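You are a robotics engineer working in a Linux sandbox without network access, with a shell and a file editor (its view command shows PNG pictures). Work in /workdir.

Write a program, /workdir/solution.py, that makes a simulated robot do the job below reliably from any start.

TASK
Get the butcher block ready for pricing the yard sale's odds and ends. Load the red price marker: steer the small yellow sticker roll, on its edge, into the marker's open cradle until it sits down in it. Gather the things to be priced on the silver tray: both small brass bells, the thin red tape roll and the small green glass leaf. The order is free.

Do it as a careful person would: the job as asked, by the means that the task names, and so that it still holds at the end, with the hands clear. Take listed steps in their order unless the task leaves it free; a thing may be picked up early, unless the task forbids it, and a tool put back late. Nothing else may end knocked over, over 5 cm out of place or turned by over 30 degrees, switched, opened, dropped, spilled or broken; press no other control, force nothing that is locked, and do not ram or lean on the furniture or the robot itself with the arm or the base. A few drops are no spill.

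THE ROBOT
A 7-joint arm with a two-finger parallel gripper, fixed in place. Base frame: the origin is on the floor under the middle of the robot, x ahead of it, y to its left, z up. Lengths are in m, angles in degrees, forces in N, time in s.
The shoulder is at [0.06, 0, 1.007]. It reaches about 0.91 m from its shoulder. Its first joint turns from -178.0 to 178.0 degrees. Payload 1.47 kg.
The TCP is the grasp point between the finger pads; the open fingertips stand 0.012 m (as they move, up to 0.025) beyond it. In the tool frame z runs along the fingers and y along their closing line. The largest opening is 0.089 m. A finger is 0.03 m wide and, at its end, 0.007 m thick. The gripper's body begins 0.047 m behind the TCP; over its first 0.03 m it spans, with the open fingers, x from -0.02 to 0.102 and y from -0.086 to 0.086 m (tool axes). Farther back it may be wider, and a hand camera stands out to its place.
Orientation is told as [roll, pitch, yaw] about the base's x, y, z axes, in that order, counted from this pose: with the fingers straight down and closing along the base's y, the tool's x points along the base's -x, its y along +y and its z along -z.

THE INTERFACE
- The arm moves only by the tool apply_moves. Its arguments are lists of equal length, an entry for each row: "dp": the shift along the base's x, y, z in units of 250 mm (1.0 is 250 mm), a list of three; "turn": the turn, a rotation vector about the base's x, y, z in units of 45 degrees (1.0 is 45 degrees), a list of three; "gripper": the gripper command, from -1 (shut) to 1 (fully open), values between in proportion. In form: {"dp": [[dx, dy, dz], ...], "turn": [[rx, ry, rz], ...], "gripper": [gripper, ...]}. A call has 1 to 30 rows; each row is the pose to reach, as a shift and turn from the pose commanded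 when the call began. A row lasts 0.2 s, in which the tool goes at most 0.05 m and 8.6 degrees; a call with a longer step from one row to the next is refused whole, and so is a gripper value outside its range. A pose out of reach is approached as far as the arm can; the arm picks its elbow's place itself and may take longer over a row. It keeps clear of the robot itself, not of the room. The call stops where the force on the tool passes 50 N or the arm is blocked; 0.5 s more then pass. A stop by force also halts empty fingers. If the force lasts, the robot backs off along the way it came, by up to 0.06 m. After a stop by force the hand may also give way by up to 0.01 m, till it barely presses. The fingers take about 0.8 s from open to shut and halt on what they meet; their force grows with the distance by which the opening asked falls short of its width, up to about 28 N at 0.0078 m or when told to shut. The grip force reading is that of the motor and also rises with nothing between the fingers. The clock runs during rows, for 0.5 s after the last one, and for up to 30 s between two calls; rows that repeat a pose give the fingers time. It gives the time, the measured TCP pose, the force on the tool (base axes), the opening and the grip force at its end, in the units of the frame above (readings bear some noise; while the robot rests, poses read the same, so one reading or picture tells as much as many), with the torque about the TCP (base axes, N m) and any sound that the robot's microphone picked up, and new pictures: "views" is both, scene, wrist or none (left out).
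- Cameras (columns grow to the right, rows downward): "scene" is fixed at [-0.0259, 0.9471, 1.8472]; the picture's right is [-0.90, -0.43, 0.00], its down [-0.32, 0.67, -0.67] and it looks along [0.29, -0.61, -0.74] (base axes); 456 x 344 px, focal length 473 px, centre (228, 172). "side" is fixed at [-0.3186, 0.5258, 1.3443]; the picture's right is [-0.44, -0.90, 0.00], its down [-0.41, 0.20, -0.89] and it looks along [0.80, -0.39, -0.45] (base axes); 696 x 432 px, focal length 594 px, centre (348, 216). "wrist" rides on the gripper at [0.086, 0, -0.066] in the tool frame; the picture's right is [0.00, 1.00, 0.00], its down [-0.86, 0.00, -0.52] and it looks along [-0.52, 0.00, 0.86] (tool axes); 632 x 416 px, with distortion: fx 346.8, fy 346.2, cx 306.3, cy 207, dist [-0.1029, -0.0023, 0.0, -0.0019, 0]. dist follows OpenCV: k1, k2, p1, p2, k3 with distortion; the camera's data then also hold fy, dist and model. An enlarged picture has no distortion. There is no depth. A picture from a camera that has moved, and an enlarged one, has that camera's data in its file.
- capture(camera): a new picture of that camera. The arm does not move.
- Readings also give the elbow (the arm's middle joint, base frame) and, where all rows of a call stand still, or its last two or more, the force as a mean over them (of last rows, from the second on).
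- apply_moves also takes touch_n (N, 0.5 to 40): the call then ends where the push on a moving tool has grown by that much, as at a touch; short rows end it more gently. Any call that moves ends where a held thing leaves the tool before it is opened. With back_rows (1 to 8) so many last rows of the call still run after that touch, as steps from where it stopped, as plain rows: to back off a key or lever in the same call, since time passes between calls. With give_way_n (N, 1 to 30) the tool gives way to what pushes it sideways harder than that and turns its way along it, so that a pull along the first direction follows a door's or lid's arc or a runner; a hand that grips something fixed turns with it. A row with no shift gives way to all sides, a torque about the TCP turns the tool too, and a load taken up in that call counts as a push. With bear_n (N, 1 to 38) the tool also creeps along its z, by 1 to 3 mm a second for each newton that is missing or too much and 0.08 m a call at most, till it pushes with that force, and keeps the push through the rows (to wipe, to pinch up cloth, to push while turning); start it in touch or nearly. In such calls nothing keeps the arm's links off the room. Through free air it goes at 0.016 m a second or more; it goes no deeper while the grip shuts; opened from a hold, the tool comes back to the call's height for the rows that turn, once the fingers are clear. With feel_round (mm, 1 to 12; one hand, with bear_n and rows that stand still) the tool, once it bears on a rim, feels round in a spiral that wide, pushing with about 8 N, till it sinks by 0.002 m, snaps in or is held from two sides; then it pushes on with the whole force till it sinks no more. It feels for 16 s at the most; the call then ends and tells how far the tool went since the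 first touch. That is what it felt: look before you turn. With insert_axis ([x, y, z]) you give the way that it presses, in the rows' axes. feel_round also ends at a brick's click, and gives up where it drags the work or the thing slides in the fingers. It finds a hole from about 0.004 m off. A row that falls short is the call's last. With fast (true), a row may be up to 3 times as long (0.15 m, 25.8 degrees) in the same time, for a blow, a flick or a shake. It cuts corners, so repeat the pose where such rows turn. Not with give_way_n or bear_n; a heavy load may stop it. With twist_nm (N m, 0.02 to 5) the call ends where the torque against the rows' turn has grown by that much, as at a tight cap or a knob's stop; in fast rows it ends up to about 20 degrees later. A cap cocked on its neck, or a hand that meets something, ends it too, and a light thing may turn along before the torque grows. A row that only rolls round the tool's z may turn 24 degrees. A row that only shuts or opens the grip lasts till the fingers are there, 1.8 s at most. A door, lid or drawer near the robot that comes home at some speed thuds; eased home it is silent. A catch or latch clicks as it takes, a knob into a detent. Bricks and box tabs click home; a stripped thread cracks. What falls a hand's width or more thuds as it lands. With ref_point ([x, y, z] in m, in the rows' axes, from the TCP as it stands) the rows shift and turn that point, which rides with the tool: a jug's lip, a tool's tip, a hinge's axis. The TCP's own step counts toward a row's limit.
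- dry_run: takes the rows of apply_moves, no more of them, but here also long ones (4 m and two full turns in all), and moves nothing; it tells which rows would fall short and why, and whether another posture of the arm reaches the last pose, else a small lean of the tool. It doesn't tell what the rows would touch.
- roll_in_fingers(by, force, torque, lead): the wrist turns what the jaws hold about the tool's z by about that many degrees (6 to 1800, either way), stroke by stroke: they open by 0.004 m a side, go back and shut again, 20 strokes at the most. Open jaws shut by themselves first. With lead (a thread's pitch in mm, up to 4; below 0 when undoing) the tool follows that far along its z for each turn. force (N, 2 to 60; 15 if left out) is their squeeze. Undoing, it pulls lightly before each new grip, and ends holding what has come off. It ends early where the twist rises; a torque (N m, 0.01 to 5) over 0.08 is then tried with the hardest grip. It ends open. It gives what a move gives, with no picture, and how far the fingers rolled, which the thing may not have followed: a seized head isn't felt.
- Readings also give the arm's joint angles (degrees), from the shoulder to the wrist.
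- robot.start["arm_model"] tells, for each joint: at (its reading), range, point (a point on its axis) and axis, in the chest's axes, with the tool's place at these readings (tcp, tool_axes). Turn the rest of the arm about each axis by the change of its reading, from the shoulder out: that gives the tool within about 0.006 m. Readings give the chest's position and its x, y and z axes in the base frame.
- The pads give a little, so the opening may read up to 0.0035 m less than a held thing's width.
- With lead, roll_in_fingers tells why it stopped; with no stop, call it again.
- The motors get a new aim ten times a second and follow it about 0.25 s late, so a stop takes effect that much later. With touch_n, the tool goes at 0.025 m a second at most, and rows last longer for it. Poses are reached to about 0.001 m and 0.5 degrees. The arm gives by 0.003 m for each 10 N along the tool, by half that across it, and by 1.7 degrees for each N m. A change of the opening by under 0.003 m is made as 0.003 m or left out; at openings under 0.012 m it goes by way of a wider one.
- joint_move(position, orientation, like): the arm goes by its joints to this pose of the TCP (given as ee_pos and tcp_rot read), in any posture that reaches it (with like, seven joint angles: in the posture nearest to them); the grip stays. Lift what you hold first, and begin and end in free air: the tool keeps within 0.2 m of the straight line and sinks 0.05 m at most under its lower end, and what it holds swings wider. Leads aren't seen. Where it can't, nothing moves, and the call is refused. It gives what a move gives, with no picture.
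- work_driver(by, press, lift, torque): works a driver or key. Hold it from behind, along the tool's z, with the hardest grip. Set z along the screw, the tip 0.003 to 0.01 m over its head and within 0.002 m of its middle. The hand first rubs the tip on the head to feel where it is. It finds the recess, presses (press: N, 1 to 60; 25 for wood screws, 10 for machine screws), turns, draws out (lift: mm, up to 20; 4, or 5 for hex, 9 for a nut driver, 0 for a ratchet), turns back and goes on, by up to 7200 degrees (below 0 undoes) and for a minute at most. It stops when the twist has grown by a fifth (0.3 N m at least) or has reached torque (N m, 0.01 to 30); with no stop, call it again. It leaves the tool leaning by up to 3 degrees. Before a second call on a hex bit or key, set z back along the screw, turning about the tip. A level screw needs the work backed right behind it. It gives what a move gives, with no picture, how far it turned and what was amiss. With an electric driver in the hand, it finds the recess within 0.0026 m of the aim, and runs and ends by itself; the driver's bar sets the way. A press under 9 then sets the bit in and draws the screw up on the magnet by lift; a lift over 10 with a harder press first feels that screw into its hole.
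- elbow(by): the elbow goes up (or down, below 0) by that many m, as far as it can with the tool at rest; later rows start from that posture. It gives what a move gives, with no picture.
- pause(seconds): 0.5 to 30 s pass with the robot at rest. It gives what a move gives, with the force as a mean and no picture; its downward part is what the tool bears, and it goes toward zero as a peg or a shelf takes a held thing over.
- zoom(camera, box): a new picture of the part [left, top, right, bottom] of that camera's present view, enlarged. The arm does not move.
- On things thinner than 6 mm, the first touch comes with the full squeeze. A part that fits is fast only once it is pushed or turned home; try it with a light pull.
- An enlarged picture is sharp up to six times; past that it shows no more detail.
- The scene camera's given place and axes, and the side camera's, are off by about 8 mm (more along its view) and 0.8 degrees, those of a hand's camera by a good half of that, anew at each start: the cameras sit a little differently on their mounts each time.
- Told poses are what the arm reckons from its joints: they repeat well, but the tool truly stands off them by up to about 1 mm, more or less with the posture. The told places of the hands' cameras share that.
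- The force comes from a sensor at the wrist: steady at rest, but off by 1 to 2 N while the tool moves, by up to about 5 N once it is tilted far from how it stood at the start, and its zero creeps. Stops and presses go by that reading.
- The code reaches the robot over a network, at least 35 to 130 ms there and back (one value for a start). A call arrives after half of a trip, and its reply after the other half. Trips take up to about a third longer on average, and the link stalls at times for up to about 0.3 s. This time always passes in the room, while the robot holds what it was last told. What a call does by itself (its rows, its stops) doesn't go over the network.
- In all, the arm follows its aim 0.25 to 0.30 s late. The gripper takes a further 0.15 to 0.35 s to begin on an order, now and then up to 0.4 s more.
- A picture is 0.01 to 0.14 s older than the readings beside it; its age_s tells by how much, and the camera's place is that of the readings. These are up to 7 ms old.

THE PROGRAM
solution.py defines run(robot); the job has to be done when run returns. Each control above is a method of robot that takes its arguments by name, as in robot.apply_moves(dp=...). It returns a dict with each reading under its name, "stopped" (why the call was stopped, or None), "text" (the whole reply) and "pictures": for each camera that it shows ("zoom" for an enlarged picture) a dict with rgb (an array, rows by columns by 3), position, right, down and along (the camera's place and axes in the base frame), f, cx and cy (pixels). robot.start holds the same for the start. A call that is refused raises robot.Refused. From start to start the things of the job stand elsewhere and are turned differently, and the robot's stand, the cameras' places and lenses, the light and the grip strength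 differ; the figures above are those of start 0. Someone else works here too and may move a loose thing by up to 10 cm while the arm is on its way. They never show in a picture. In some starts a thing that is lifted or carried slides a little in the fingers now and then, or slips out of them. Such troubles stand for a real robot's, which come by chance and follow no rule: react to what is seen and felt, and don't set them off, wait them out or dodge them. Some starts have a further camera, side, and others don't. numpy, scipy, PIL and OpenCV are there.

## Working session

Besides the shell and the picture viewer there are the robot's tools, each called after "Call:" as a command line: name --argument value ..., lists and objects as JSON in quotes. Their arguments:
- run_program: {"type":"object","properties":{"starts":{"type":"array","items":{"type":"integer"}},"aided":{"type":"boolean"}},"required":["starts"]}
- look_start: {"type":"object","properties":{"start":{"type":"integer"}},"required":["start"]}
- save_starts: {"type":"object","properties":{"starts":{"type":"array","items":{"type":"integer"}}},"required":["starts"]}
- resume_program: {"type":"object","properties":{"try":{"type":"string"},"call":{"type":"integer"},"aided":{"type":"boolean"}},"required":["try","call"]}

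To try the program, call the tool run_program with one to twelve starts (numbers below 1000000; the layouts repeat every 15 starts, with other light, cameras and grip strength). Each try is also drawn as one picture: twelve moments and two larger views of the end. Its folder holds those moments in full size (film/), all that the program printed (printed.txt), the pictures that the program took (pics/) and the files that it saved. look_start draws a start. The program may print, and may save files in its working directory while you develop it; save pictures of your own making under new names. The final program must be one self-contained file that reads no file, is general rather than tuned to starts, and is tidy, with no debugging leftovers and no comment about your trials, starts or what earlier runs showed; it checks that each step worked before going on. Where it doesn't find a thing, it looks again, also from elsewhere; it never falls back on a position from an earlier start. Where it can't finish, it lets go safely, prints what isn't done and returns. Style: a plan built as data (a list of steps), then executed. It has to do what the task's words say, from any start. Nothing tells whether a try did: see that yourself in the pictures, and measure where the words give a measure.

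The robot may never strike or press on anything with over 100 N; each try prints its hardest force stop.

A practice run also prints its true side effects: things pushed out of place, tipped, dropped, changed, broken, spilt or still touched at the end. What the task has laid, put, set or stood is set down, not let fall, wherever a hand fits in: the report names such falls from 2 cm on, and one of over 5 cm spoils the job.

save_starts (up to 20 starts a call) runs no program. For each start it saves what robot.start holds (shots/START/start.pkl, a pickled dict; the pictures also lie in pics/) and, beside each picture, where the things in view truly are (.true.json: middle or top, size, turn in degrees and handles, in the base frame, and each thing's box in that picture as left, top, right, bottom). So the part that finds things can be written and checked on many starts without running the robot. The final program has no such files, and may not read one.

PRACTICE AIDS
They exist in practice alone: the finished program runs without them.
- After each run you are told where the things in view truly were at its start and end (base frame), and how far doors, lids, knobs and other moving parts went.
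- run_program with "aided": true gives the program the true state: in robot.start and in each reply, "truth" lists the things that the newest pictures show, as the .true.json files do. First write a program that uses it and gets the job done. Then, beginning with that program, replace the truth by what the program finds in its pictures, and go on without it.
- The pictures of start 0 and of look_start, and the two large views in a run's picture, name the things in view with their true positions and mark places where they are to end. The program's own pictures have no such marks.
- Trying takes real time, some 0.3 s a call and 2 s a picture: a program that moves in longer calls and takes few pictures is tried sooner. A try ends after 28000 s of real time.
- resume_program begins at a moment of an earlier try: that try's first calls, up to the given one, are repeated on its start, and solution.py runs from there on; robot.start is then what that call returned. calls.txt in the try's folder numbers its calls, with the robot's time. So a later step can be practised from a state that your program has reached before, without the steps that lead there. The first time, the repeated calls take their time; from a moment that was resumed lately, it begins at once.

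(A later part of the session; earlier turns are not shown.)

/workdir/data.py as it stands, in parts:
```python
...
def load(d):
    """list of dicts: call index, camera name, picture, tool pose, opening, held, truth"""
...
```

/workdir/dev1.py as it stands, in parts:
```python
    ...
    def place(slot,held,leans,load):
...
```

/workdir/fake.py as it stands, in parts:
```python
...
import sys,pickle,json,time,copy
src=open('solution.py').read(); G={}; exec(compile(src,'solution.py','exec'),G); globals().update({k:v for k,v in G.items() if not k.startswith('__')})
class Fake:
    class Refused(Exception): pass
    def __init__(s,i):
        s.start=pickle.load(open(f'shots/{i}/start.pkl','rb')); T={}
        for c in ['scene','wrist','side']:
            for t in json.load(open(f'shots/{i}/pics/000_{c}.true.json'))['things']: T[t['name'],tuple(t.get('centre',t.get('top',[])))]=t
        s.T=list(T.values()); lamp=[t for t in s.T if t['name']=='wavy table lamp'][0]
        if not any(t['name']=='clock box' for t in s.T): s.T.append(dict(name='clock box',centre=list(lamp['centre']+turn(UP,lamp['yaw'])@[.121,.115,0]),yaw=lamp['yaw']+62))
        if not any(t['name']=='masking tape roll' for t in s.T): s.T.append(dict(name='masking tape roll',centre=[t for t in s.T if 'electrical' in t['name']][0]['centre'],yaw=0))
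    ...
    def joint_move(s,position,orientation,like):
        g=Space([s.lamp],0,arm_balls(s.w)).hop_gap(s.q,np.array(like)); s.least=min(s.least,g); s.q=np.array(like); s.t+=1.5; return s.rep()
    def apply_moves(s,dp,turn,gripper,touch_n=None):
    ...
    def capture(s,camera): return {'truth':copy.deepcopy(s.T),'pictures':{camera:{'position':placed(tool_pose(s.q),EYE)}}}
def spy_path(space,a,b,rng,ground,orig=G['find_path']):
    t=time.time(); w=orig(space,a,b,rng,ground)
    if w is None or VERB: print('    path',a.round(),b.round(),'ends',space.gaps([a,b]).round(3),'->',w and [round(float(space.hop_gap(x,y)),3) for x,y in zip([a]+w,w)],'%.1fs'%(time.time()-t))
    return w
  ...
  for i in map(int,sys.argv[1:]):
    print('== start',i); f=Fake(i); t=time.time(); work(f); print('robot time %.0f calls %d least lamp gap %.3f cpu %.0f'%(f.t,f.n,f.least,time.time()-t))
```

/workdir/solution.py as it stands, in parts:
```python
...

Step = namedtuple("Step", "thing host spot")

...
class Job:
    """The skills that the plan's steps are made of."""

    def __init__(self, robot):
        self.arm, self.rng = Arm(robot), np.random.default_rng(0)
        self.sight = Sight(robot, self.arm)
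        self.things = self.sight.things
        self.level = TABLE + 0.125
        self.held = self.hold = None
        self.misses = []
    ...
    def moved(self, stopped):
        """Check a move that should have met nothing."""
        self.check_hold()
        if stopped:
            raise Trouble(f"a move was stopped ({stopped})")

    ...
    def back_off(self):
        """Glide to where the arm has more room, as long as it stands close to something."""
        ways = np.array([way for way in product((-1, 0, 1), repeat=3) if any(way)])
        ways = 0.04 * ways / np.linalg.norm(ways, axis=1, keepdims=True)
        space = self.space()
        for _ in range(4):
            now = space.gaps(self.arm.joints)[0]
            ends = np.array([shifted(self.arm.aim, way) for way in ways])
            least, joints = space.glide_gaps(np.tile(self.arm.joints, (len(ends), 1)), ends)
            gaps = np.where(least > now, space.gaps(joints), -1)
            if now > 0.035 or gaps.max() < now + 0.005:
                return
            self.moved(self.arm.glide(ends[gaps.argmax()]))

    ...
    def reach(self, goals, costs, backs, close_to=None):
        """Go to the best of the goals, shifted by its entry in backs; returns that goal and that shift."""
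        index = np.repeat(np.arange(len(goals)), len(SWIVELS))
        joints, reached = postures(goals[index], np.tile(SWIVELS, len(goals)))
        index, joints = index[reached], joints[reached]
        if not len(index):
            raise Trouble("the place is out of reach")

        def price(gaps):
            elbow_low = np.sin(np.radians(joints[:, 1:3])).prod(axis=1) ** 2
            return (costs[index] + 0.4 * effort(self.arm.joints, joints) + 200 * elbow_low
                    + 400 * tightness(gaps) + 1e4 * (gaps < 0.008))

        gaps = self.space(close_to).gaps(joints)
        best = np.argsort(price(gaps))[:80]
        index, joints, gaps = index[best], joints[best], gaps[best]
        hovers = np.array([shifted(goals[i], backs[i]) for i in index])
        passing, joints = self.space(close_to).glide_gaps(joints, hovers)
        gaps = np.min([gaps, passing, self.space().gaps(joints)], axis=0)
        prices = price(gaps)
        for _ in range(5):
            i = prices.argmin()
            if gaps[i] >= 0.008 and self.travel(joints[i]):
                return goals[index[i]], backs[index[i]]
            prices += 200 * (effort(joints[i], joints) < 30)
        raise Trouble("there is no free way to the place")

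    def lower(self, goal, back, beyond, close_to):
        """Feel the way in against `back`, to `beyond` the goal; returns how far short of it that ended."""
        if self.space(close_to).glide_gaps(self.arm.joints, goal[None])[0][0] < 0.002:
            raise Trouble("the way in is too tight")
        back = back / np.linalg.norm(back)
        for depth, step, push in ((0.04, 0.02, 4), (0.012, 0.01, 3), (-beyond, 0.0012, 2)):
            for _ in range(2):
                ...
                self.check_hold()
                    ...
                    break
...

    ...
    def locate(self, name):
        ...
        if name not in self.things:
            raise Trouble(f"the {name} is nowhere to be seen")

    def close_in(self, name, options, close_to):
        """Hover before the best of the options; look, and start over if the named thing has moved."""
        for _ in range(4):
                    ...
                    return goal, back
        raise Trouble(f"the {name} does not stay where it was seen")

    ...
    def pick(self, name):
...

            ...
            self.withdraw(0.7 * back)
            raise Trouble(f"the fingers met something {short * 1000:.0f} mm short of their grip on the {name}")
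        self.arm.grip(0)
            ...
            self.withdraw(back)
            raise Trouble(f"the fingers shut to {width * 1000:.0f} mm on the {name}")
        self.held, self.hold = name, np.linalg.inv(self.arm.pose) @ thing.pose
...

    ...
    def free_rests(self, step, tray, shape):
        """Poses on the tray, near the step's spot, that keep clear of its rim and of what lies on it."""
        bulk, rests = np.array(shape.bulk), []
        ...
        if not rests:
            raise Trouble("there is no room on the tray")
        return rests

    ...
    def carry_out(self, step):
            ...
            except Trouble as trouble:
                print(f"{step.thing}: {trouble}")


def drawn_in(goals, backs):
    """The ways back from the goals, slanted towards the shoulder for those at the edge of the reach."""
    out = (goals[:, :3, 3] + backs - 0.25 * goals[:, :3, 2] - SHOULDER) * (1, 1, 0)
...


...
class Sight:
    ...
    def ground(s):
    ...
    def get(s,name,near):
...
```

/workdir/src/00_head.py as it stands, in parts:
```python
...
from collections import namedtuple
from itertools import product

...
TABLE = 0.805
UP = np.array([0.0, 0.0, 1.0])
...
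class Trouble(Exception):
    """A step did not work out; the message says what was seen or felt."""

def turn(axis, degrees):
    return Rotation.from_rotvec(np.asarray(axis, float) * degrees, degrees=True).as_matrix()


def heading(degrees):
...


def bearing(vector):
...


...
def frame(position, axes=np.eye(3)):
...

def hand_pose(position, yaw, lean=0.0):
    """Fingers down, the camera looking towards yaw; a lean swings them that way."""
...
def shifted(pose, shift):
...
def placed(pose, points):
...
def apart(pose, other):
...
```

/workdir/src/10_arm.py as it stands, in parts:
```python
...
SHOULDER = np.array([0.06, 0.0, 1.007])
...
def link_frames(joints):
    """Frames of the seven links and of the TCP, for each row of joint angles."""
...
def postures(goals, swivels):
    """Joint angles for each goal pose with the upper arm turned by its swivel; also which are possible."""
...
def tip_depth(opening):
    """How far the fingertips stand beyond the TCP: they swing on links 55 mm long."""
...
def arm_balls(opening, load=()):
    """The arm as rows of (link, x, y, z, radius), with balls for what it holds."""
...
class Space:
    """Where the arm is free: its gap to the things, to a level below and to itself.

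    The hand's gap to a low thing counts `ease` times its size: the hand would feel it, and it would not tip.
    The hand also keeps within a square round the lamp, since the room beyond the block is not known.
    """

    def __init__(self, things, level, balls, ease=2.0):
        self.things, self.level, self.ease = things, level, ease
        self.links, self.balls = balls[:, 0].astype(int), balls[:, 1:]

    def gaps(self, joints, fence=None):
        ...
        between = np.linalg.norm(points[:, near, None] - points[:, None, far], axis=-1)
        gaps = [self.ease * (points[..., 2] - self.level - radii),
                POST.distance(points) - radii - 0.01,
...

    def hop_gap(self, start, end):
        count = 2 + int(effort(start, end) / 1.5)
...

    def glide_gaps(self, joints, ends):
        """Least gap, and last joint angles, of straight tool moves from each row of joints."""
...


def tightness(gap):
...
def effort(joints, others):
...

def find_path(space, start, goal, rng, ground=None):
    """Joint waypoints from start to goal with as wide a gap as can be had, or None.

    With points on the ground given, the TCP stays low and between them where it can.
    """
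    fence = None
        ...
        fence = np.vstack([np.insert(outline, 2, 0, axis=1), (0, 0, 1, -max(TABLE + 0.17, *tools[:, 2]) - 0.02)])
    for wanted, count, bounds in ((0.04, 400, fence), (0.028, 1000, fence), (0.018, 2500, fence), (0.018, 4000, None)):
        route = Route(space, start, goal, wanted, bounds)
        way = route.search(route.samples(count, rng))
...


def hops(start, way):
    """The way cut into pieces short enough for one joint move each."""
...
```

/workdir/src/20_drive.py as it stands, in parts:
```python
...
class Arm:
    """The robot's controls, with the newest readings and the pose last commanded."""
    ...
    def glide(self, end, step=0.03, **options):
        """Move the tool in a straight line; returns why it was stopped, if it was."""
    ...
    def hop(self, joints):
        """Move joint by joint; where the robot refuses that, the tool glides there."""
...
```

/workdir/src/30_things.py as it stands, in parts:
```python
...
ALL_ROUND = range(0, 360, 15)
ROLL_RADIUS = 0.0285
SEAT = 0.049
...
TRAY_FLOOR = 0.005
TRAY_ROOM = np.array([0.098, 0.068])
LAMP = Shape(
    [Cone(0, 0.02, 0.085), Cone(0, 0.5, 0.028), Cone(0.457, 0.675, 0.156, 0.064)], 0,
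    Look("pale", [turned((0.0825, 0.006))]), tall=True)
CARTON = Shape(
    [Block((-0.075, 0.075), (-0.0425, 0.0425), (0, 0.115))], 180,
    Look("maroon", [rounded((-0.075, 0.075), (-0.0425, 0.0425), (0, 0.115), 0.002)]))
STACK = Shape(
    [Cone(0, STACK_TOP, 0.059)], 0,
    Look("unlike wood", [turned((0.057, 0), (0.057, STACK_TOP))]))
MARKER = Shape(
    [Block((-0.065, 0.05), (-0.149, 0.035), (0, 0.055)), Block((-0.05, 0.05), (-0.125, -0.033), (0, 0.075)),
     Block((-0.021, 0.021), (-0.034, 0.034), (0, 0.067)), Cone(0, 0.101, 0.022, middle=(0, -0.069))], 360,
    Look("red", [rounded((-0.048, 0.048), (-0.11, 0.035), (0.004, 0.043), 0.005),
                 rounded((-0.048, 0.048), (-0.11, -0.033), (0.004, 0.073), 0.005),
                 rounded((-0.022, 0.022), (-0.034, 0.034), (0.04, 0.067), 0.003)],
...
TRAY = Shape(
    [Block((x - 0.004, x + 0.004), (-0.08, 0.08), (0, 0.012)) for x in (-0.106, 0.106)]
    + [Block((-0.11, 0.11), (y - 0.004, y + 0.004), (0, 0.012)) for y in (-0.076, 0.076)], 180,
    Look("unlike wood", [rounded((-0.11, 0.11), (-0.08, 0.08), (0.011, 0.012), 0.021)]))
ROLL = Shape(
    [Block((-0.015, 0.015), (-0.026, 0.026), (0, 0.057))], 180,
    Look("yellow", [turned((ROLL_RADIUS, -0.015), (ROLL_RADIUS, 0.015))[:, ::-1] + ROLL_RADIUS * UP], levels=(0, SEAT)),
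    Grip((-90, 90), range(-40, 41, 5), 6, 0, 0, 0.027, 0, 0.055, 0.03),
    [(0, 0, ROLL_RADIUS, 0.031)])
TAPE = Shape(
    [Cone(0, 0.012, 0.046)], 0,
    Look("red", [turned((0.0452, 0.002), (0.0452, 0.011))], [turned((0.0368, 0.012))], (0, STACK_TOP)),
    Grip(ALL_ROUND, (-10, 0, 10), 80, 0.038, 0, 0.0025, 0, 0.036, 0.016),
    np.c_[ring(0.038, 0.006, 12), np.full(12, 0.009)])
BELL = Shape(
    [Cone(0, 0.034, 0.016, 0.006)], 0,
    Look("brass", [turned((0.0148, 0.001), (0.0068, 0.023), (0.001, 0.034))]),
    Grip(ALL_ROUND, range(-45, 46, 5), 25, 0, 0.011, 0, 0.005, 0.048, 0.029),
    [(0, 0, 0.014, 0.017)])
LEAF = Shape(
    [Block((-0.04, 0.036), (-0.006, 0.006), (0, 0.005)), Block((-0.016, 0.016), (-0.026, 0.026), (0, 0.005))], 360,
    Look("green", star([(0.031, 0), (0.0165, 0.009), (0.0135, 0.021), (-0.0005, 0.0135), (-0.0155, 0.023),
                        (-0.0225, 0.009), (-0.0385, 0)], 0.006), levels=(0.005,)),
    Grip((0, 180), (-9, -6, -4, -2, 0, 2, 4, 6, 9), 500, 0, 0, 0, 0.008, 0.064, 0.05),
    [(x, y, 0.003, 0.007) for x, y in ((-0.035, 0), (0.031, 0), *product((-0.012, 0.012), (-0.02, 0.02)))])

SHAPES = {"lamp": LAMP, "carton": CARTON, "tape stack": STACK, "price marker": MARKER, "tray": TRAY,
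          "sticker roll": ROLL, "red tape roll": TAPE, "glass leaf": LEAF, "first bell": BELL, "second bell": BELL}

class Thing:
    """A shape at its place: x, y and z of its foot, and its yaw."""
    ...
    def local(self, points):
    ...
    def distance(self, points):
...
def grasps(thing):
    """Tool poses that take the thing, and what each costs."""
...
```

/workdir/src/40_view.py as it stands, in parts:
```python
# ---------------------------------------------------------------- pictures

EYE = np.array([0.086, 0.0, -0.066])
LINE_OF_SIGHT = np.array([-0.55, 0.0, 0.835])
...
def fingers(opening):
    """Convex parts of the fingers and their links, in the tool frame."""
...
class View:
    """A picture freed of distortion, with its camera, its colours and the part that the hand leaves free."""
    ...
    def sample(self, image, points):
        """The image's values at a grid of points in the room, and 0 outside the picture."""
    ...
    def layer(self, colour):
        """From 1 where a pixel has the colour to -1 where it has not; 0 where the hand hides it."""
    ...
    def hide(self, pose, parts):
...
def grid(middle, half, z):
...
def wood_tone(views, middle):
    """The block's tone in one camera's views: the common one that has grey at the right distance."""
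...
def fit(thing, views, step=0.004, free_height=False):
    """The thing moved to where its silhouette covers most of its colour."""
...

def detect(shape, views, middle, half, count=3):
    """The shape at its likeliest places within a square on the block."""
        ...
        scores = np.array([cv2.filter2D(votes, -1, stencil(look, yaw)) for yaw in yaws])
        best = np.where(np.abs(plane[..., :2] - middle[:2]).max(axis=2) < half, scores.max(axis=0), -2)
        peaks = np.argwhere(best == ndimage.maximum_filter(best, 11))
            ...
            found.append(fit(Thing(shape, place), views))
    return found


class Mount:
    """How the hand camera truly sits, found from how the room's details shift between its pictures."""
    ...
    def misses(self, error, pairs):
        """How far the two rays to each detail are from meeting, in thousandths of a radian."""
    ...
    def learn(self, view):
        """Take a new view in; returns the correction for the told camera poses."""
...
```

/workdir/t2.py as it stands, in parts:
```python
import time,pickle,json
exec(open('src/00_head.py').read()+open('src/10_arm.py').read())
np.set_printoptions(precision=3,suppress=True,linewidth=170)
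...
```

```bash
cd /workdir && python3 - <<'E'
s=open('src/40_view.py').read()
a=s.index('        best = np.where(np.abs(plane'); b=s.index('    return found')
s=s[:a]+'''        scores[:, np.abs(plane[..., :2] - middle[:2]).max(axis=2) > half] = -2
        peaks = np.argwhere((scores > 0.2) & (scores == ndimage.maximum_filter(scores, (5, 11, 11), mode="wrap")))
        for yaw, row, column in sorted(peaks, key=lambda peak: -scores[tuple(peak)])[:4]:
            found.append(fit(Thing(shape, (*plane[row, column, :2], TABLE + level, yaws[yaw])), views))
'''+s[b:]
s=s.replace('def detect(shape, views, middle, half, count=3):','def detect(shape, views, middle, half):')
s=s.replace('from itertools','from itertools')
open('src/40_view.py','w').write(s)

s=open('src/10_arm.py').read()
s=s.replace('''    The hand's gap to a low thing counts `ease` times its size: the hand would feel it, and it would not tip.
    The hand also keeps within a square round the lamp, since the room beyond the block is not known.
    """

    def __init__(self, things, level, balls, ease=2.0):
        self.things, self.level, self.ease = things, level, ease
        self.links, self.balls = balls[:, 0].astype(int), balls[:, 1:]
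''','''    The hand's gap to a low thing counts as more than it is: the hand would feel that, and it would not tip.
    A hand that feels its way may come closer still, and its fingertips may go below the level.
    It keeps within a square round the lamp, since the room beyond the block is not known.
    """

    def __init__(self, things, level, balls, feeling=False):
        self.things, self.level, self.ease = things, level, 4.0 if feeling else 2.0
        self.links, self.balls = balls[:, 0].astype(int), balls[:, 1:]
        self.aloft = self.balls[:, 3] > (0.017 if feeling else 0)
''')
s=s.replace("gaps = [self.ease * (points[..., 2] - self.level - radii),","gaps = [self.ease * (points[..., 2] - self.level - radii)[:, self.aloft],")
a=s.index('    def hop_gap'); b=s.index('    def glide_gaps')
s=s[:a]+s[b:]
open('src/10_arm.py','w').write(s)
E
sed -i 's/g=Space(\[s.lamp\],0,arm_balls(s.w)).hop_gap(s.q,np.array(like))/g=hop_gap(Space([s.lamp],0,arm_balls(s.w)),s.q,np.array(like))/; s/space.hop_gap(x,y)/hop_gap(space,x,y)/; s/^class Fake:/def hop_gap(sp,a,b): return sp.gaps(np.linspace(a,b,2+int(effort(a,b)\/1.5))).min()\nclass Fake:/' fake.py
cat > src/45_sight.py <<'E'
# ---------------------------------------------------------------- what is where

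SURE = 0.5
PLAIN = 0.65
BLOCK_HALF = 0.32
MOVED_HALF = 0.13

Sighting = namedtuple("Sighting", "rating share view")


def blocked(points, eyes, things):
    """For each point, whether one of the things stands between it and its eye."""
    line = points + np.linspace(0.08, 1, 30)[:, None, None] * (eyes - points)
    return np.min([np.ones(line.shape[:2])] + [thing.distance(line) for thing in things], axis=(0, 1)) < 0


class Sight:
    """The things' places, kept up to date from the hand camera's pictures.

    For each thing, `support` holds the views that bear its place out. For each one that was lost,
    `lost` holds where it was last and how many views there were by then.
    """

    def __init__(self, robot, arm):
        self.robot, self.arm, self.mount = robot, arm, Mount()
        self.things, self.support, self.lost = {}, {}, {}
        self.views, self.ground = [], []
        self.correction, self.wood = np.eye(4), np.zeros(3)

    # ---- taking pictures

    def hand_view(self, picture):
        view = View(picture)
        view.hide(self.arm.pose, fingers(self.arm.opening))
        return view

    def add(self, view):
        """Keep a view; the first ones also tell the camera's true seat and the tone of the wood."""
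        self.views.append(view)
        if len(self.views) <= 10:
            self.correction = self.mount.learn(view)
        if len(self.views) <= 5:
            self.wood = wood_tone(self.views, self.things["lamp"].place)
        for kept in self.views:
            kept.camera, kept.wood, kept.layers = kept.told @ self.correction, self.wood, {}

    def snap(self, load):
        """Take a picture, leaving out what the hand holds, and note what it plainly shows to have been moved."""
        view = self.hand_view(self.robot.capture(camera="wrist")["pictures"]["wrist"])
        if load:
            view.hide(self.arm.pose @ load.pose, load.shape.look.parts)
        self.add(view)
        for name, thing in list(self.things.items()):
            if name != "lamp" and any(seen.rating < 0.2 for seen in self.sightings(name, thing, [view])):
                self.find(name, [view], thing.place, MOVED_HALF, PLAIN)

    # ---- keeping the record

    def others(self, name):
        return [thing for other, thing in self.things.items() if other != name]

    def note(self, name, thing, views=()):
        self.things[name], self.support[name] = thing, list(views)[-5:]
        self.ground += list(placed(thing.pose, 0.9 * np.vstack(thing.shape.look.parts)[::5])[:, :2])

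    def lose(self, name, point):
        self.things.pop(name, None)
        self.lost[name] = point, len(self.views)

    def refit(self, name, thing, views):
        """Note the thing where the views have it; off its level, too, if they show that from two sides."""
        tray, (x, y, z, yaw) = self.things.get("tray"), thing.place
        if tray and thing.shape.grip and z < TABLE + 0.01 and (np.abs(tray.local(thing.place[:3])[:2]) < TRAY_ROOM).all():
            thing = Thing(thing.shape, (x, y, TABLE + TRAY_FLOOR, yaw))
        thing = fit(thing, views)
        lines = np.array([(view.camera - thing.pose)[:3, 3] / apart(view.camera, thing.pose) for view in views])
        if thing.shape.grip and (lines @ lines.T).min() < 0.93:
            raised = fit(thing, views, free_height=True)
            if abs(raised.place[2] - thing.place[2]) > 0.004 and raised.place[2] > TABLE - 0.002:
                thing = raised
        self.note(name, thing, views)

    # ---- finding

    def sightings(self, name, thing, views, least=0.4):
        """What each of the views has of the thing, if it should show at least that share of it; the best first."""
        points = np.vstack(thing.shape.look.parts)
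        points = placed(thing.pose, points[points[:, 2] > points[:, 2].mean() - 1e-6][::3] + 0.005 * UP)
        found = []
        for view in views:
            rating, share = view.rating(thing)
            clear = share > least and 1 - blocked(points, view.camera[:3, 3], self.others(name)).mean()
            if clear > 0.5:
                found.append(Sighting(rating, share * clear, view))
        return sorted(found, key=lambda seen: -seen.rating)

    def find(self, name, views, middle, half, sure=SURE):
        """Look for the thing in a square on the block; tells whether it was found."""
        shape, best = SHAPES[name], None
        rivals = [other for other in self.others(name) if other.shape is shape or not other.shape.grip]
        for thing in detect(shape, views, middle, half):
            if any(rival.distance(thing.place[:3] + 0.025 * (thing.place[2] > TABLE + 0.01) * UP) < 0.004 for rival in rivals):
                continue
            sightings = self.sightings(name, thing, views)
            good = [seen for seen in sightings if seen.rating > SURE]
            if sum(seen.share for seen in good) > 0.75:
                rating = np.mean([seen.rating for seen in sightings[:2]])
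                if rating > sure:
                    sure, best = rating, (thing, [seen.view for seen in good[::-1]])
        if best:
            self.refit(name, *best)
        return best is not None

    def follow(self, name):
        """Bring a thing's place up to date from the newest view; it is lost if that should show it and does not."""
        before, view = self.things[name], self.views[-1]
        if not self.sightings(name, before, [view], 0.2):
            return True
        now = fit(before, [view])
        rating, gain = view.rating(now)[0], view.rating(now)[0] - view.rating(before)[0]
        if rating > SURE - 0.1 and (apart(now.pose, before.pose) < 0.012 or gain < 0.15):
            agreeing = [old for old in self.support[name]
                        if old is not view and old.rating(now)[0] > old.rating(before)[0] - 0.25]
            self.refit(name, before, agreeing + [view])
        elif not self.find(name, [view], before.place, MOVED_HALF):
            self.lose(name, before.place[:3])
        return name in self.things

    def find_lamp(self, pictures):
        """Find the lamp's foot where the pictures of the cameras agree on it; tells whether they do."""
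        hand = self.hand_view(pictures["wrist"])
        fixed = [View(picture) for camera, picture in pictures.items() if camera != "wrist"]
        eye, line = fixed[0].camera[:3, 3], fixed[0].camera[:3, 2]
        middle, votes = eye + line * (TABLE - eye[2]) / line[2], []
        for view in [hand, *fixed]:
            view.wood = wood_tone([view], middle)
            for thing in detect(LAMP, [view], middle, 0.45):
                votes += [(*thing.place[:3], seen.rating - 0.3, apart(view.camera, thing.pose))
                          for seen in self.sightings("lamp", thing, [view]) if seen.rating > 0.3]
        if not votes:
            return False
        places, weights, ranges = np.split(np.array(votes), (3, 4), axis=1)
        agreeing = weights.T * (np.linalg.norm(places[:, None] - places, axis=2) < 0.05)
        weights = agreeing[agreeing.sum(axis=1).argmax()]
        if weights.sum() < 0.3:
            return False
        self.note("lamp", Thing(LAMP, (*np.average(places, axis=0, weights=weights / ranges[:, 0] ** 2), 0)))
        self.add(hand)
        return True

    def find_all(self):
        """Look for everything anew, in all the views so far."""
        lamp = self.things["lamp"]
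        self.things.clear()
        self.ground.clear()
        if not self.find("lamp", self.views, lamp.place, 0.04):
            self.note("lamp", lamp)
        for name in list(SHAPES)[1:]:
            self.find(name, self.views, lamp.place, BLOCK_HALF)

    def least_seen(self, views, middle, half):
        """The point of a square on the block round which the views have shown least."""
        points = grid(middle, half, TABLE + 0.02)[::6, ::6]
        seen = np.zeros(points.shape[:2])
        for view in views:
            hidden = blocked(points.reshape(-1, 3), view.camera[:3, 3], self.things.values())
            seen += view.sample(view.free, points) * ~hidden.reshape(seen.shape)
        on_block = np.abs(points[..., :2] - self.things["lamp"].place[:2]).max(axis=2) < BLOCK_HALF - 0.03
        vacant = np.min([thing.distance(points) for thing in self.things.values()], axis=0) > 0
        wanted = ndimage.gaussian_filter(0.25 ** seen * (on_block & vacant), 2.5, mode="constant")
        return points[np.unravel_index(wanted.argmax(), seen.shape)]

    def clutter(self, name, goals):
        """For each grasp, whether the fingertips would come down on something other than the bare block."""
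        thing, views = self.things[name], self.support[name]
        opening = thing.shape.grip.opening
        tips = [(x, side * (opening / 2 + out), tip_depth(opening))
                for x, out, side in product((-0.016, -0.008, 0, 0.008, 0.016), (-0.002, 0.004, 0.01), (-1, 1))]
        points = np.array([placed(goal, tips) for goal in goals])
        low = points[..., 2] < TABLE + 0.01
        points[..., 2] = TABLE + 0.004
        votes = sum(view.sample(view.layer("unlike wood"), points) for view in views)
        return (low & (votes > 0.5 * len(views))).any(axis=1)


E
cat > src/50_job.py <<'E'
# ---------------------------------------------------------------- the job

Step = namedtuple("Step", "thing host spot")

PLAN = [
    Step("sticker roll", "price marker", (0.0, 0.0)),
    Step("first bell", "tray", (0.07, 0.043)),
    Step("second bell", "tray", (0.02, 0.043)),
    Step("red tape roll", "tray", (-0.049, 0.0)),
    Step("glass leaf", "tray", (0.052, -0.026)),
]
ROUNDS = 3
ATTEMPTS = 5
SWIVELS = np.arange(-80.0, 81, 20)

Load = namedtuple("Load", "name shape pose source back")
Load.__doc__ = "What the hand holds: its pose in the tool frame, the tool pose that took it and the way back from there."


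class Job:
    """The skills that the plan's steps are made of."""

    def __init__(self, robot):
        self.robot, self.arm, self.rng = robot, Arm(robot), np.random.default_rng(0)
        self.sight = Sight(robot, self.arm)
        self.things = self.sight.things
        self.level = TABLE + 0.125
        self.load, self.misses = None, []

    # ---- moving

    def space(self, close_to=None):
        """The free space on the way or, for the last stretch, close to what stands at a point."""
        if close_to is not None:
            others = [thing for thing in self.things.values() if thing.shape.tall or thing.distance(close_to) > 0.003]
            return Space(others, TABLE - 0.002, arm_balls(self.arm.opening), feeling=True)
        bulk = ()
        if self.load:
            bulk = [(*placed(self.load.pose, ball[:3]), ball[3]) for ball in self.load.shape.bulk]
        return Space(list(self.things.values()), self.level, arm_balls(self.arm.opening, bulk))

    def moved(self, stopped):
        """Check a move that should have met nothing."""
        self.check_hold()
        if stopped:
            raise Trouble(f"a move was stopped ({stopped})")

    def check_hold(self):
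        if self.load and self.arm.opening < 0.45 * self.load.shape.grip.width:
            load, self.load = self.load, None
            self.sight.lose(load.name, placed(self.arm.pose, load.pose[:3, 3]))
            raise Trouble(f"the {load.name} is no longer in the fingers")

    def back_off(self):
        """Glide to where the arm has more room, as long as it stands close to something."""
        ways = np.array([way for way in product((-1, 0, 1), repeat=3) if any(way)])
        ways = 0.04 * ways / np.linalg.norm(ways, axis=1, keepdims=True)
        space = self.space()
        for _ in range(4):
            now = space.gaps(self.arm.joints)[0]
            ends = np.array([shifted(self.arm.aim, way) for way in ways])
            least, joints = space.glide_gaps(np.tile(self.arm.joints, (len(ends), 1)), ends)
            gaps = np.where(least > now, space.gaps(joints), -1)
            if now > 0.035 or gaps.max() < now + 0.005:
                return
            self.moved(self.arm.glide(ends[gaps.argmax()]))

    def travel(self, goal, patience):
        """Go to these joint angles, planning anew where the arm took another posture; tells whether it got there."""
        space = self.space()
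        for _ in range(5):
            way = find_path(space, self.arm.joints, goal, self.rng, patience, self.sight.ground if self.load else None)
            if way is None:
                return False
            pieces = hops(self.arm.joints, way)
            for joints in pieces:
                self.moved(self.arm.hop(joints))
                strayed = np.diff(link_frames([joints, self.arm.joints])[:, :, :3, 3], axis=0)
                if joints is pieces[-1]:
                    return True
                if np.abs(strayed).max() > 0.02 or abs(joints[6] - self.arm.joints[6]) > 60:
                    break
        return False

    def reach(self, goals, costs, backs, close_to=None, patience=4):
        """Go to the best of the goals, shifted by its entry in backs; returns that goal and that shift."""
        if self.space().gaps(self.arm.joints)[0] < 0.006:
            self.back_off()
        for miss in self.misses:
            alike = np.abs(goals[:, :3, 1] @ miss[:3, 1]) > 0.9
            costs = costs + 250 * (alike & (np.linalg.norm((goals - miss)[:, :3, 3], axis=1) < 0.025))
        index = np.repeat(np.arange(len(goals)), len(SWIVELS))
        joints, reached = postures(goals[index], np.tile(SWIVELS, len(goals)))
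        index, joints = index[reached], joints[reached]
        if not len(index):
            raise Trouble("the place is out of reach")

        def price(gaps):
            elbow_low = np.sin(np.radians(joints[:, 1:3])).prod(axis=1) ** 2
            return (costs[index] + 0.4 * effort(self.arm.joints, joints) + 200 * elbow_low
                    + 400 * tightness(gaps) + 1e4 * (gaps < 0.008))

        gaps = self.space(close_to).gaps(joints)
        best = np.argsort(price(gaps))[:80]
        index, joints, gaps = index[best], joints[best], gaps[best]
        hovers = np.array([shifted(goals[i], backs[i]) for i in index])
        passing, joints = self.space(close_to).glide_gaps(joints, hovers)
        gaps = np.min([gaps, passing, self.space().gaps(joints)], axis=0)
        prices = price(gaps)
        for _ in range(5):
            i = prices.argmin()
            if gaps[i] >= 0.008 and self.travel(joints[i], patience):
                return goals[index[i]], backs[index[i]]
            prices += 200 * (effort(joints[i], joints) < 30)
        raise Trouble("there is no free way to the place")

    def lower(self, goal, back, beyond, close_to):
        """Feel the way in against `back`, to `beyond` the goal; returns how far short of it that ended."""
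        self.misses.append(goal)
        if self.space(close_to).glide_gaps(self.arm.joints, goal[None])[0][0] < 0.002:
            raise Trouble("the way in is too tight")
        back = back / np.linalg.norm(back)
        for depth, step, push in ((0.04, 0.02, 4), (0.012, 0.01, 3), (-beyond, 0.0012, 2)):
            for _ in range(2):
                stopped = self.arm.glide(shifted(goal, depth * back), step, touch_n=push)
                self.check_hold()
                short = (self.arm.pose - goal)[:3, 3] @ back
                if not stopped or short < 0.004:
                    break
            if stopped:
                break
        return short

    def withdraw(self, back):
        self.moved(self.arm.glide(shifted(self.arm.aim, back), 0.015))

    # ---- looking

    def look_at(self, point, shun=()):
        """Take a picture of the point, from another side than the shunned views."""
        poses, costs = viewpoints(point, self.things.values(), shun)
        try:
            self.reach(poses, costs, np.zeros((len(poses), 3)), patience=2)
        except Trouble as trouble:
            print(f"looking round: {trouble}")
        self.sight.snap(self.load)

    def find_lamp(self):
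        """The arm cannot move freely before it knows the lamp; till then it only draws the hand in."""
        pictures = self.robot.start["pictures"]
        for _ in range(3):
            if self.sight.find_lamp(pictures):
                return self.things["lamp"].place[:3]
            self.withdraw(0.03 * heading(bearing(SHOULDER - self.arm.pose[:3, 3])))
            pictures = {camera: self.robot.capture(camera=camera)["pictures"][camera] for camera in pictures}
        raise Trouble("the lamp is not to be seen, so there is no safe way to move")

    def survey(self):
        """Look over the block from all round the lamp, then at what is still unseen, until everything is found."""
        lamp = self.find_lamp()
        self.back_off()
        side = np.sign(np.cross(lamp - SHOULDER, self.arm.pose[:3, 3] - SHOULDER)[2]) or 1
        points = [lamp + 0.22 * heading(bearing(SHOULDER - lamp) - side * angle) for angle in (135, 45, -45, -135)]
        for _ in range(9):
            if points:
                self.look_at(points.pop(0) + 0.02 * UP)
            elif len(self.things) < len(SHAPES):
                self.look_at(self.sight.least_seen(self.sight.views, lamp, BLOCK_HALF), self.sight.views)
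            else:
                break
            self.sight.find_all()
            if self.things.keys() >= {"carton", "tape stack", "price marker"}:
                self.level = TABLE + 0.045
        self.level = TABLE + 0.015

    def locate(self, name):
        """Look for a thing that has no known place: where it was last, then ever farther from there."""
        lamp = self.things["lamp"].place
        last, first = self.sight.lost.get(name, (lamp, len(self.sight.views)))
        for half in (0, 0, MOVED_HALF, MOVED_HALF, 0.25, 0.6, 0.6):
            if name in self.things:
                return
            views = self.sight.views[first:]
            self.look_at(self.sight.least_seen(views, last, half), views)
            self.sight.find(name, self.sight.views[first:], lamp, BLOCK_HALF)
        if name not in self.things:
            raise Missing(f"the {name} is nowhere to be seen")

    def close_in(self, name, options):
        """Hover before the best of the options; look, and start over if the named thing has moved."""
        for _ in range(4):
            self.locate(name)
            before = self.things[name]
            goal, back = self.reach(*options(before), before.place[:3])
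            self.sight.snap(self.load)
            if self.sight.follow(name):
                now = self.things[name]
                goal, planned = now.pose @ np.linalg.inv(before.pose) @ goal, goal
                if now.shape is before.shape and apart(goal, planned) < 0.012 and abs(now.place[3] - before.place[3]) < 12:
                    return goal, back
        raise Trouble(f"the {name} does not stay where it was seen")

    def inspect(self):
        """Look at each host, and at what should be in it, from two sides."""
        for host in dict.fromkeys(step.host for step in PLAN):
            names = [host] + [step.thing for step in PLAN if step.host == host and self.done(step)]
            first = len(self.sight.views)
            for _ in range(2):
                if host in self.things and len(names) > 1:
                    self.look_at(self.things[host].place[:3] + 0.1 * (host != "tray") * UP, self.sight.views[first:])
                    for name in names:
                        if name in self.things:
                            self.sight.follow(name)

    # ---- handling

    def pick(self, name):
        def options(thing):
            self.arm.grip(thing.shape.grip.opening)
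            goals, costs = grasps(thing)
            return goals, costs + 150 * self.sight.clutter(name, goals), drawn_in(goals, -0.075 * goals[:, :3, 2])

        goal, back = self.close_in(name, options)
        thing = self.things[name]
        grip = thing.shape.grip
        short = self.lower(goal, back, grip.beyond, thing.place[:3])
        if short > 0.002 + 0.002 * len(self.misses):
            self.withdraw(0.7 * back)
            raise Trouble(f"the fingers met something {short * 1000:.0f} mm short of their grip on the {name}")
        self.arm.grip(0)
        width = self.arm.opening
        if not 0.6 * grip.width < width < grip.width + 0.005:
            self.arm.grip(grip.opening)
            self.withdraw(back)
            raise Trouble(f"the fingers shut to {width * 1000:.0f} mm on the {name}")
        self.load = Load(name, thing.shape, np.linalg.inv(self.arm.pose) @ thing.pose, goal, back)
        del self.things[name]
        self.misses.clear()
        self.withdraw(0.8 * back)

    def placements(self, step, host):
        """Tool poses that set the load down on its host, their costs and the ways back up."""
        if host.shape is MARKER:
            rests = [(frame((0, 0, SEAT + ROLL_RADIUS), turn(UP, yaw) @ turn((1, 0, 0), lean)) @ frame(-ROLL_RADIUS * UP), 0)
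                     for yaw, lean in product((0, 180), range(-60, 61, 5))]
        else:
            rests = self.free_rests(step, host)
        goals = host.pose @ np.array([pose for pose, _ in rests]) @ np.linalg.inv(self.load.pose)
        costs = np.array([cost for _, cost in rests]) + 1.5 * np.degrees(np.arccos(np.clip(-goals[:, 2, 2], -1, 1)))
        backs = np.tile(0.065 * UP, (len(goals), 1))
        return goals, costs, backs if host.shape is MARKER else drawn_in(goals, backs)

    def free_rests(self, step, tray):
        """Poses on the tray, near the step's spot, that keep clear of its rim and of what lies on it."""
        bulk, rests = np.array(self.load.shape.bulk), []
        for shift in sorted(product(np.arange(-20, 21) * 0.008, np.arange(-14, 15) * 0.008), key=np.linalg.norm):
            poses = np.array([frame(np.r_[np.add(step.spot, shift), TRAY_FLOOR], turn(UP, yaw)) for yaw in ALL_ROUND])
            points = np.array([placed(pose, bulk[:, :3]) for pose in poses])
            free = (np.abs(points[..., :2]) + bulk[:, 3:] < TRAY_ROOM).all(axis=(1, 2))
            for other in self.sight.others(step.host):
                free &= (other.distance(placed(tray.pose, points)) - bulk[:, 3]).min(axis=1) > 0.003
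            rests += [(pose @ frame((0, 0, 0), turn(self.load.pose[1, :3], lean)), 6000 * np.linalg.norm(shift) + 20 * abs(lean))
                      for pose in poses[free] for lean in (-5, 0, 5)]
            if len(rests) > 300:
                break
        if not rests:
            raise Trouble("there is no room on the tray")
        return rests

    def put(self, step):
        goal, back = self.close_in(step.host, lambda host: self.placements(step, host))
        host = self.things[step.host]
        short = self.lower(goal, back, 0.008, host.place[:3] - 0.1 * (host.shape is TRAY) * UP)
        if not -0.0065 < short < 0.015:
            self.withdraw((1 - short / 0.07) * back)
            self.sight.lose(step.host, host.place[:3])
            raise Trouble(f"the {step.thing} came to no rest in its place, but stopped {short * 1000:.0f} mm over it")
        self.let_go(back, short)

    def put_back(self):
        """Set the load down where it was taken from or, with no way there, on whatever is right below."""
        goal, back = self.load.source, self.load.back
        try:
            self.reach(goal[None], np.zeros(1), back[None], placed(goal, self.load.pose[:3, 3]))
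        except Trouble:
            self.check_hold()
            goal, back = shifted(self.arm.aim, (TABLE - self.arm.aim[2, 3]) * UP), 0.06 * UP
        if self.load:
            self.arm.glide(shifted(goal, -0.1 * back), 0.003, touch_n=3)
            self.let_go(back, 0)

    def let_go(self, back, slid):
        """Open the fingers on a load that has slid down by so much, draw back and see where it stands."""
        load, self.load = self.load, None
        pose, middle = self.arm.pose @ load.pose, np.mean(load.shape.bulk, axis=0)[:3]
        foot = placed(pose, middle) - (middle[2] + slid) * UP
        self.sight.note(load.name, Thing(load.shape, (*foot, bearing(pose[:2, 0]) if load.shape.period else 0)))
        self.misses.clear()
        self.arm.grip(min(load.shape.grip.opening, self.arm.opening + 0.016))
        self.withdraw(back)
        self.sight.snap(None)
        self.sight.follow(load.name)

    # ---- the plan

    def done(self, step):
        """Whether the step's thing has been seen in its place."""
        if not ({step.thing, step.host} <= self.things.keys() and self.sight.support[step.thing]):
            return False
        thing, host = self.things[step.thing], self.things[step.host]
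        x, y, z = host.local(thing.place[:3])
        if host.shape is MARKER:
            return thing.shape is ROLL and abs(x) < 0.006 and abs(y) < 0.011 and abs(z - SEAT) < 0.006
        points = host.local(placed(thing.pose, np.array(thing.shape.bulk)[:, :3]))
        return z < 0.016 and (np.abs(points[:, :2]) < TRAY_ROOM).all()

    def carry_out(self, step):
        """Try the step until it is seen to be done; the hand is empty afterwards."""
        self.misses.clear()
        for _ in range(ATTEMPTS):
            try:
                if not self.load:
                    self.locate(step.host)
                    self.locate(step.thing)
                    if self.done(step):
                        return
                    self.pick(step.thing)
                self.put(step)
            except Trouble as trouble:
                print(f"{step.thing}: {trouble}")
                if isinstance(trouble, Missing):
                    break
        if self.load:
            self.put_back()


def drawn_in(goals, backs):
    """The ways back from the goals, slanted towards the shoulder for those at the edge of the reach."""
    out = (goals[:, :3, 3] + backs - 0.25 * goals[:, :3, 2] - SHOULDER) * (1, 1, 0)
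    reach = np.linalg.norm(out, axis=1, keepdims=True)
    return backs - np.clip(reach - 0.68, 0, 0.02) * out / reach


def viewpoints(point, things, shun):
    """Tool poses that look at the point, and their costs: least for clear, steep and wide views from new sides."""
    yaws, leans, spans = np.transpose(list(product(ALL_ROUND, (-40, -25, -10, 5, 20), (0.28, 0.35, 0.42))))
    hands = np.array([hand_pose((0, 0, 0), yaw, lean) for yaw, lean in zip(yaws, leans)])
    backs = -hands[:, :3, :3] @ LINE_OF_SIGHT
    eyes = point + spans[:, None] * backs
    hands[:, :3, 3] = eyes - hands[:, :3, :3] @ EYE
    costs = 400 * blocked(point, eyes, things) + 250 * (1 - backs[:, 2]) + 300 * (spans.max() - spans)
    for view in shun:
        line = view.camera[:3, 3] - point
        costs += 300 * (backs @ line > 0.9 * np.linalg.norm(line))
    return hands, costs


def run(robot):
    job = Job(robot)
    try:
        job.survey()
        for _ in range(ROUNDS):
            for step in PLAN:
                job.carry_out(step)
            job.inspect()
            if all(job.done(step) for step in PLAN):
                break
        job.back_off()
    except Trouble as trouble:
        print(f"giving up: {trouble}")
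    left = [step for step in PLAN if not job.done(step)]
    for step in left:
        print(f"not done: the {step.thing} is not in its place on the {step.host}")
    if not left:
        print("done: the marker is loaded and the things to be priced are on the tray")
E
python3 - <<'E'
s=open('/workdir/src/00_head.py').read()
s=s.replace('''def turn(axis''','''class Missing(Trouble):
    """A thing was looked for everywhere, in vain."""


def turn(axis''')
open('/workdir/src/00_head.py','w').write(s)
s=open('/workdir/src/10_arm.py').read()
s=s.replace('def find_path(space, start, goal, rng, ground=None):','def find_path(space, start, goal, rng, patience, ground=None):')
s=s.replace('''    With points on the ground given, the TCP stays low and between them where it can.
''','''    Each step of patience allows a longer search for a tighter way. With points on the ground given,
    the TCP stays low and between them where it can.
''')
s=s.replace('''    for wanted, count, bounds in ((0.04, 400, fence), (0.028, 1000, fence), (0.018, 2500, fence), (0.018, 4000, None)):
''','''    searches = (0.04, 400, fence), (0.028, 1000, fence), (0.018, 2500, fence), (0.018, 4000, None)
    for wanted, count, bounds in searches[:patience]:
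''')
open('/workdir/src/10_arm.py','w').write(s)
E
cat > dev3.py <<'E'
# truth stand-in for Sight, for the kinematic fake only
NAMES={'wavy table lamp':('lamp',LAMP),'clock box':('carton',CARTON),'masking tape roll':('tape stack',STACK),'price marker cradle':('price marker',MARKER),'silver tray':('tray',TRAY),
 'price sticker roll':('sticker roll',ROLL),'electrical tape roll':('red tape roll',TAPE),'leaf suncatcher':('glass leaf',LEAF),'small brass bell':('bell',BELL)}
class V0: pass
class Sight(Sight):
    def parse(s,truth):
        out={}
        for t in truth:
            if t['name'] not in NAMES: continue
            n,sh=NAMES[t['name']]; p=np.array(t.get('centre',t.get('top'))); z=t.get('foot_top_z',[TABLE])[0]; y=t['yaw'] if sh.period else 0
            if sh is LAMP: z=TABLE; p=p+turn(UP,t['yaw'])@[-.011,.003,0]
            if sh is MARKER: z=TABLE
            if sh is LEAF: p=p+0.0035*heading(y)
            if sh is ROLL: z=p[2]-0.0285
            out.setdefault(n,[]).append(Thing(sh,(p[0],p[1],z,y)))
        return out
    def snap(s,load): v=V0(); v.camera=shifted(s.arm.pose,s.arm.pose[:3,:3]@EYE); s.views.append(v); print('    view',s.arm.joints.round()) if VERB else 0
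    def find_lamp(s,p): s.note('lamp',s.parse(s.robot.T)['lamp'][0]); return True
    def find_all(s):
        if len(s.views)<2: return
        for n,v in s.parse(s.robot.T).items():
            if n!='bell': s.note(n,v[0],[1])
            else:
                v.sort(key=lambda t:t.distance(s.things['lamp'].place[:3])*(1 if int(os.environ.get('SWAP',0)) else -1)); s.note('first bell',v[0],[1]); s.note('second bell',v[-1],[1])
    def follow(s,name): s.support[name]=[1]; return True
    def clutter(s,name,goals): return 0
import os; VERB=os.environ.get('V')
E
cat > build.sh <<'E'
cat src/00_head.py src/10_arm.py src/20_drive.py src/30_things.py src/40_view.py src/45_sight.py src/50_job.py "$@" > ${OUT:-solution.py}
E
sed -i "s/src=open('solution.py')/src=open('fakesol.py')/; s/compile(src,'solution.py'/compile(src,'fakesol.py'/; s/def spy_path(space,a,b,rng,ground,orig/def spy_path(space,a,b,rng,pat,ground,orig/; s/w=orig(space,a,b,rng,ground)/w=orig(space,a,b,rng,pat,ground)/; s/work(f); /run(f); /" fake.py
OUT=fakesol.py sh build.sh dev3.py && V=1 timeout 550 python3 fake.py 6 2>&1 | cut -c1-220 | head -70
```

```text
== start 6
    path [-48. -22.  -2. 116.  -1.  86. 130.] [-53.  27.   0.  62.  40.  96. -95.] ends [0.041 0.05 ] -> [0.04, 0.049] 0.3s
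    view [-53.  27.   0.  62.  40.  96. -95.]
    path [-53.  27.   0.  62.  40.  96. -95.] [ -56.   -6.  -20.   99.   28.  114. -130.] ends [0.05 0.05] -> [0.04, 0.042] 0.3s
    view [ -56.   -6.  -20.   99.   28.  114. -130.]
    path [ -56.   -6.  -20.   99.   28.  114. -130.] [  2.  -8.  40. 101. -26. 112. 127.] ends [0.083 0.051] -> None 4.8s
    path [ -56.   -6.  -20.   99.   28.  114. -130.] [ 68.  -6. -20. 100. -30. 115. 133.] ends [0.083 0.051] -> None 5.5s
    path [ -56.   -6.  -20.   99.   28.  114. -130.] [ 59. -38.   0. 130. -39.  98. 102.] ends [0.083 0.044] -> None 5.6s
    path [ -56.   -6.  -20.   99.   28.  114. -130.] [-40.   1.  80. 103. -24. 109. 144.] ends [0.083 0.1  ] -> None 4.5s
    path [ -56.   -6.  -20.   99.   28.  114. -130.] [ 84. -28. -20. 119. -43. 111. 121.] ends [0.083 0.069] -> None 5.2s
looking round: there is no free way to the place
    view [ -56.   -6.  -20.   99.   28.  114. -130.]
    path [ -56.   -6.  -20.   99.   28.  114. -130.] [ 20.  11.   0.  86. -40.  78.  87.] ends [0.083 0.039] -> None 5.4s
    path [ -56.   -6.  -20.   99.   28.  114. -130.] [ 35.  26. -20.  65. -31.  91.  91.] ends [0.083 0.039] -> None 5.3s
    path [ -56.   -6.  -20.   99.   28.  114. -130.] [ 54.  13. -40.  87. -31.  74.  82.] ends [0.083 0.03 ] -> None 5.1s
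    path [ -56.   -6.  -20.   99.   28.  114. -130.] [ -15.   -9.   40.  115.  -14.   65. -105.] ends [0.083 0.054] -> None 5.2s
    path [ -56.   -6.  -20.   99.   28.  114. -130.] [ 42.  30. -40.  62.  14.  94. -98.] ends [0.083 0.037] -> None 4.8s
looking round: there is no free way to the place
    view [ -56.   -6.  -20.   99.   28.  114. -130.]
    path [ -56.   -6.  -20.   99.   28.  114. -130.] [-18. -14.  20. 147.  10.  21.  -6.] ends [0.083 0.03 ] -> [0.031, 0.019, 0.022, 0.029] 8.7s
    view [-18. -14.  20. 147.  10.  21.  -6.]
    grasp price sticker roll yaw -180 lean 25 [-23.   3.  23. 144.  -8.   8.   7.]
    path [-21. -11.  24. 147.  10.  18.  -6.] [-19. -17.  35. 139.   5.  31.  13.] ends [0.043 0.043] -> [0.04, 0.041] 0.6s
    view [-19. -17.  35. 139.   5.  31.  13.]
    view [-19. -17.  35. 139.   5.  31.  13.]
    path [-19. -17.  35. 139.   5.  31.  13.] [-51.  57.  43.  57. -32.  63. -16.] ends [0.043 0.032] -> [0.019, 0.019, 0.02, 0.024, 0.026] 9.7s
    view [-51.  57.  43.  57. -32.  63. -16.]
    grasp small brass bell yaw -180 lean 15 [-43.  70.  40.  42. -34.  63. -18.]
    path [-49.  59.  43.  55. -32.  63. -16.] [ 33.  73. -83.  55.  58.  88.  69.] ends [0.042 0.04 ] -> None 17.8s
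    path [-49.  59.  43.  55. -32.  63. -16.] [ 41.  70. -84.  77.  80.  79. -51.] ends [0.042 0.038] -> [0.021, 0.027, 0.025, 0.018, 0.021, 0.018, 0.02, 0.025] 18.2s
    view [ 41.  70. -84.  77.  80.  79. -51.]
    view [ 41.  69. -84.  77.  80.  79. -51.]
    path [ 41.  69. -84.  77.  80.  79. -51.] [-19.  -6. -21. 135.  10.  47. -77.] ends [0.038 0.043] -> [0.019, 0.021, 0.02, 0.019, 0.018] 8.1s
    view [-19.  -6. -21. 135.  10.  47. -77.]
    grasp small brass bell yaw -150 lean 10 [-17.   5. -20. 138.  19.  35. -83.]
    path [-18.  -4. -22. 136.  11.  45. -78.] [ 34.  62. -62.  57.  43.  80.  62.] ends [0.039 0.032] -> [0.021, 0.019, 0.019, 0.018, 0.022, 0.019, 0.02, 0.023, 0.028] 10.9s
    view [ 34.  62. -62.  57.  43.  80.  62.]
    view [ 34.  62. -62.  57.  43.  80.  62.]
    path [ 34.  62. -62.  57.  43.  80.  62.] [ 48. -40. -17. 144. -13.  85.  -8.] ends [0.032 0.034] -> [0.031, 0.028, 0.029, 0.03] 2.2s
    view [ 48. -40. -17. 144. -13.  85.  -8.]
    grasp electrical tape roll yaw -135 lean 10 [ 46. -40. -20. 156. -16.  73.  -7.]
    path [ 47. -41. -18. 147. -13.  83.  -8.] [ 49.  49. -64.  86.  49.  64. 158.] ends [0.037 0.039] -> [0.019, 0.021, 0.021] 4.8s
    view [ 49.  49. -64.  86.  49.  64. 158.]
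    view [ 49.  49. -64.  86.  49.  64. 158.]
    path [ 49.  49. -64.  86.  49.  64. 158.] [-24. -17. -37. 142. -13.  53.   9.] ends [0.039 0.066] -> [0.026, 0.018, 0.019, 0.021, 0.02, 0.018, 0.025] 12.6s
    view [-24. -17. -37. 142. -13.  53.   9.]
    grasp leaf suncatcher yaw 120 lean 0 [-22.  -6. -41. 148.  -7.  37.   3.]
    path [-23. -16. -38. 143. -12.  50.   8.] [ 44.  67. -84.  78.  66.  89.  13.] ends [0.071 0.038] -> [0.018, 0.02, 0.019, 0.019, 0.018, 0.023] 7.9s
    view [ 44.  67. -84.  78.  66.  89.  13.]
    view [ 44.  67. -84.  78.  66.  89.  13.]
    path [ 44.  67. -84.  78.  66.  89.  13.] [ 81.   4. -40.  81. -37. 102.  95.] ends [0.038 0.047] -> [0.038, 0.03, 0.028, 0.031] 2.7s
    view [ 81.   4. -40.  81. -37. 102.  95.]
    path [ 81.   4. -40.  81. -37. 102.  95.] [  62.  -18.  -20.  100.  -11.   96. -109.] ends [0.047 0.045] -> [0.047, 0.045] 0.6s
    view [  62.  -18.  -20.  100.  -11.   96. -109.]
    path [  62.  -18.  -20.  100.  -11.   96. -109.] [ 38.  11. -20.  91. -36.  64.  76.] ends [0.045 0.037] -> [0.034, 0.033] 1.8s
    view [ 38.  11. -20.  91. -36.  64.  76.]
    path [ 38.  11. -20.  91. -36.  64.  76.] [  34.   26.  -20.   66.    4.   88. -104.] ends [0.037 0.04 ] -> [0.037] 1.3s
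    view [  34.   26.  -20.   66.    4.   88. -104.]
done: the marker is loaded and the things to be priced are on the tray
robot time 243 calls 146 least lamp gap 0.009 cpu 174
```

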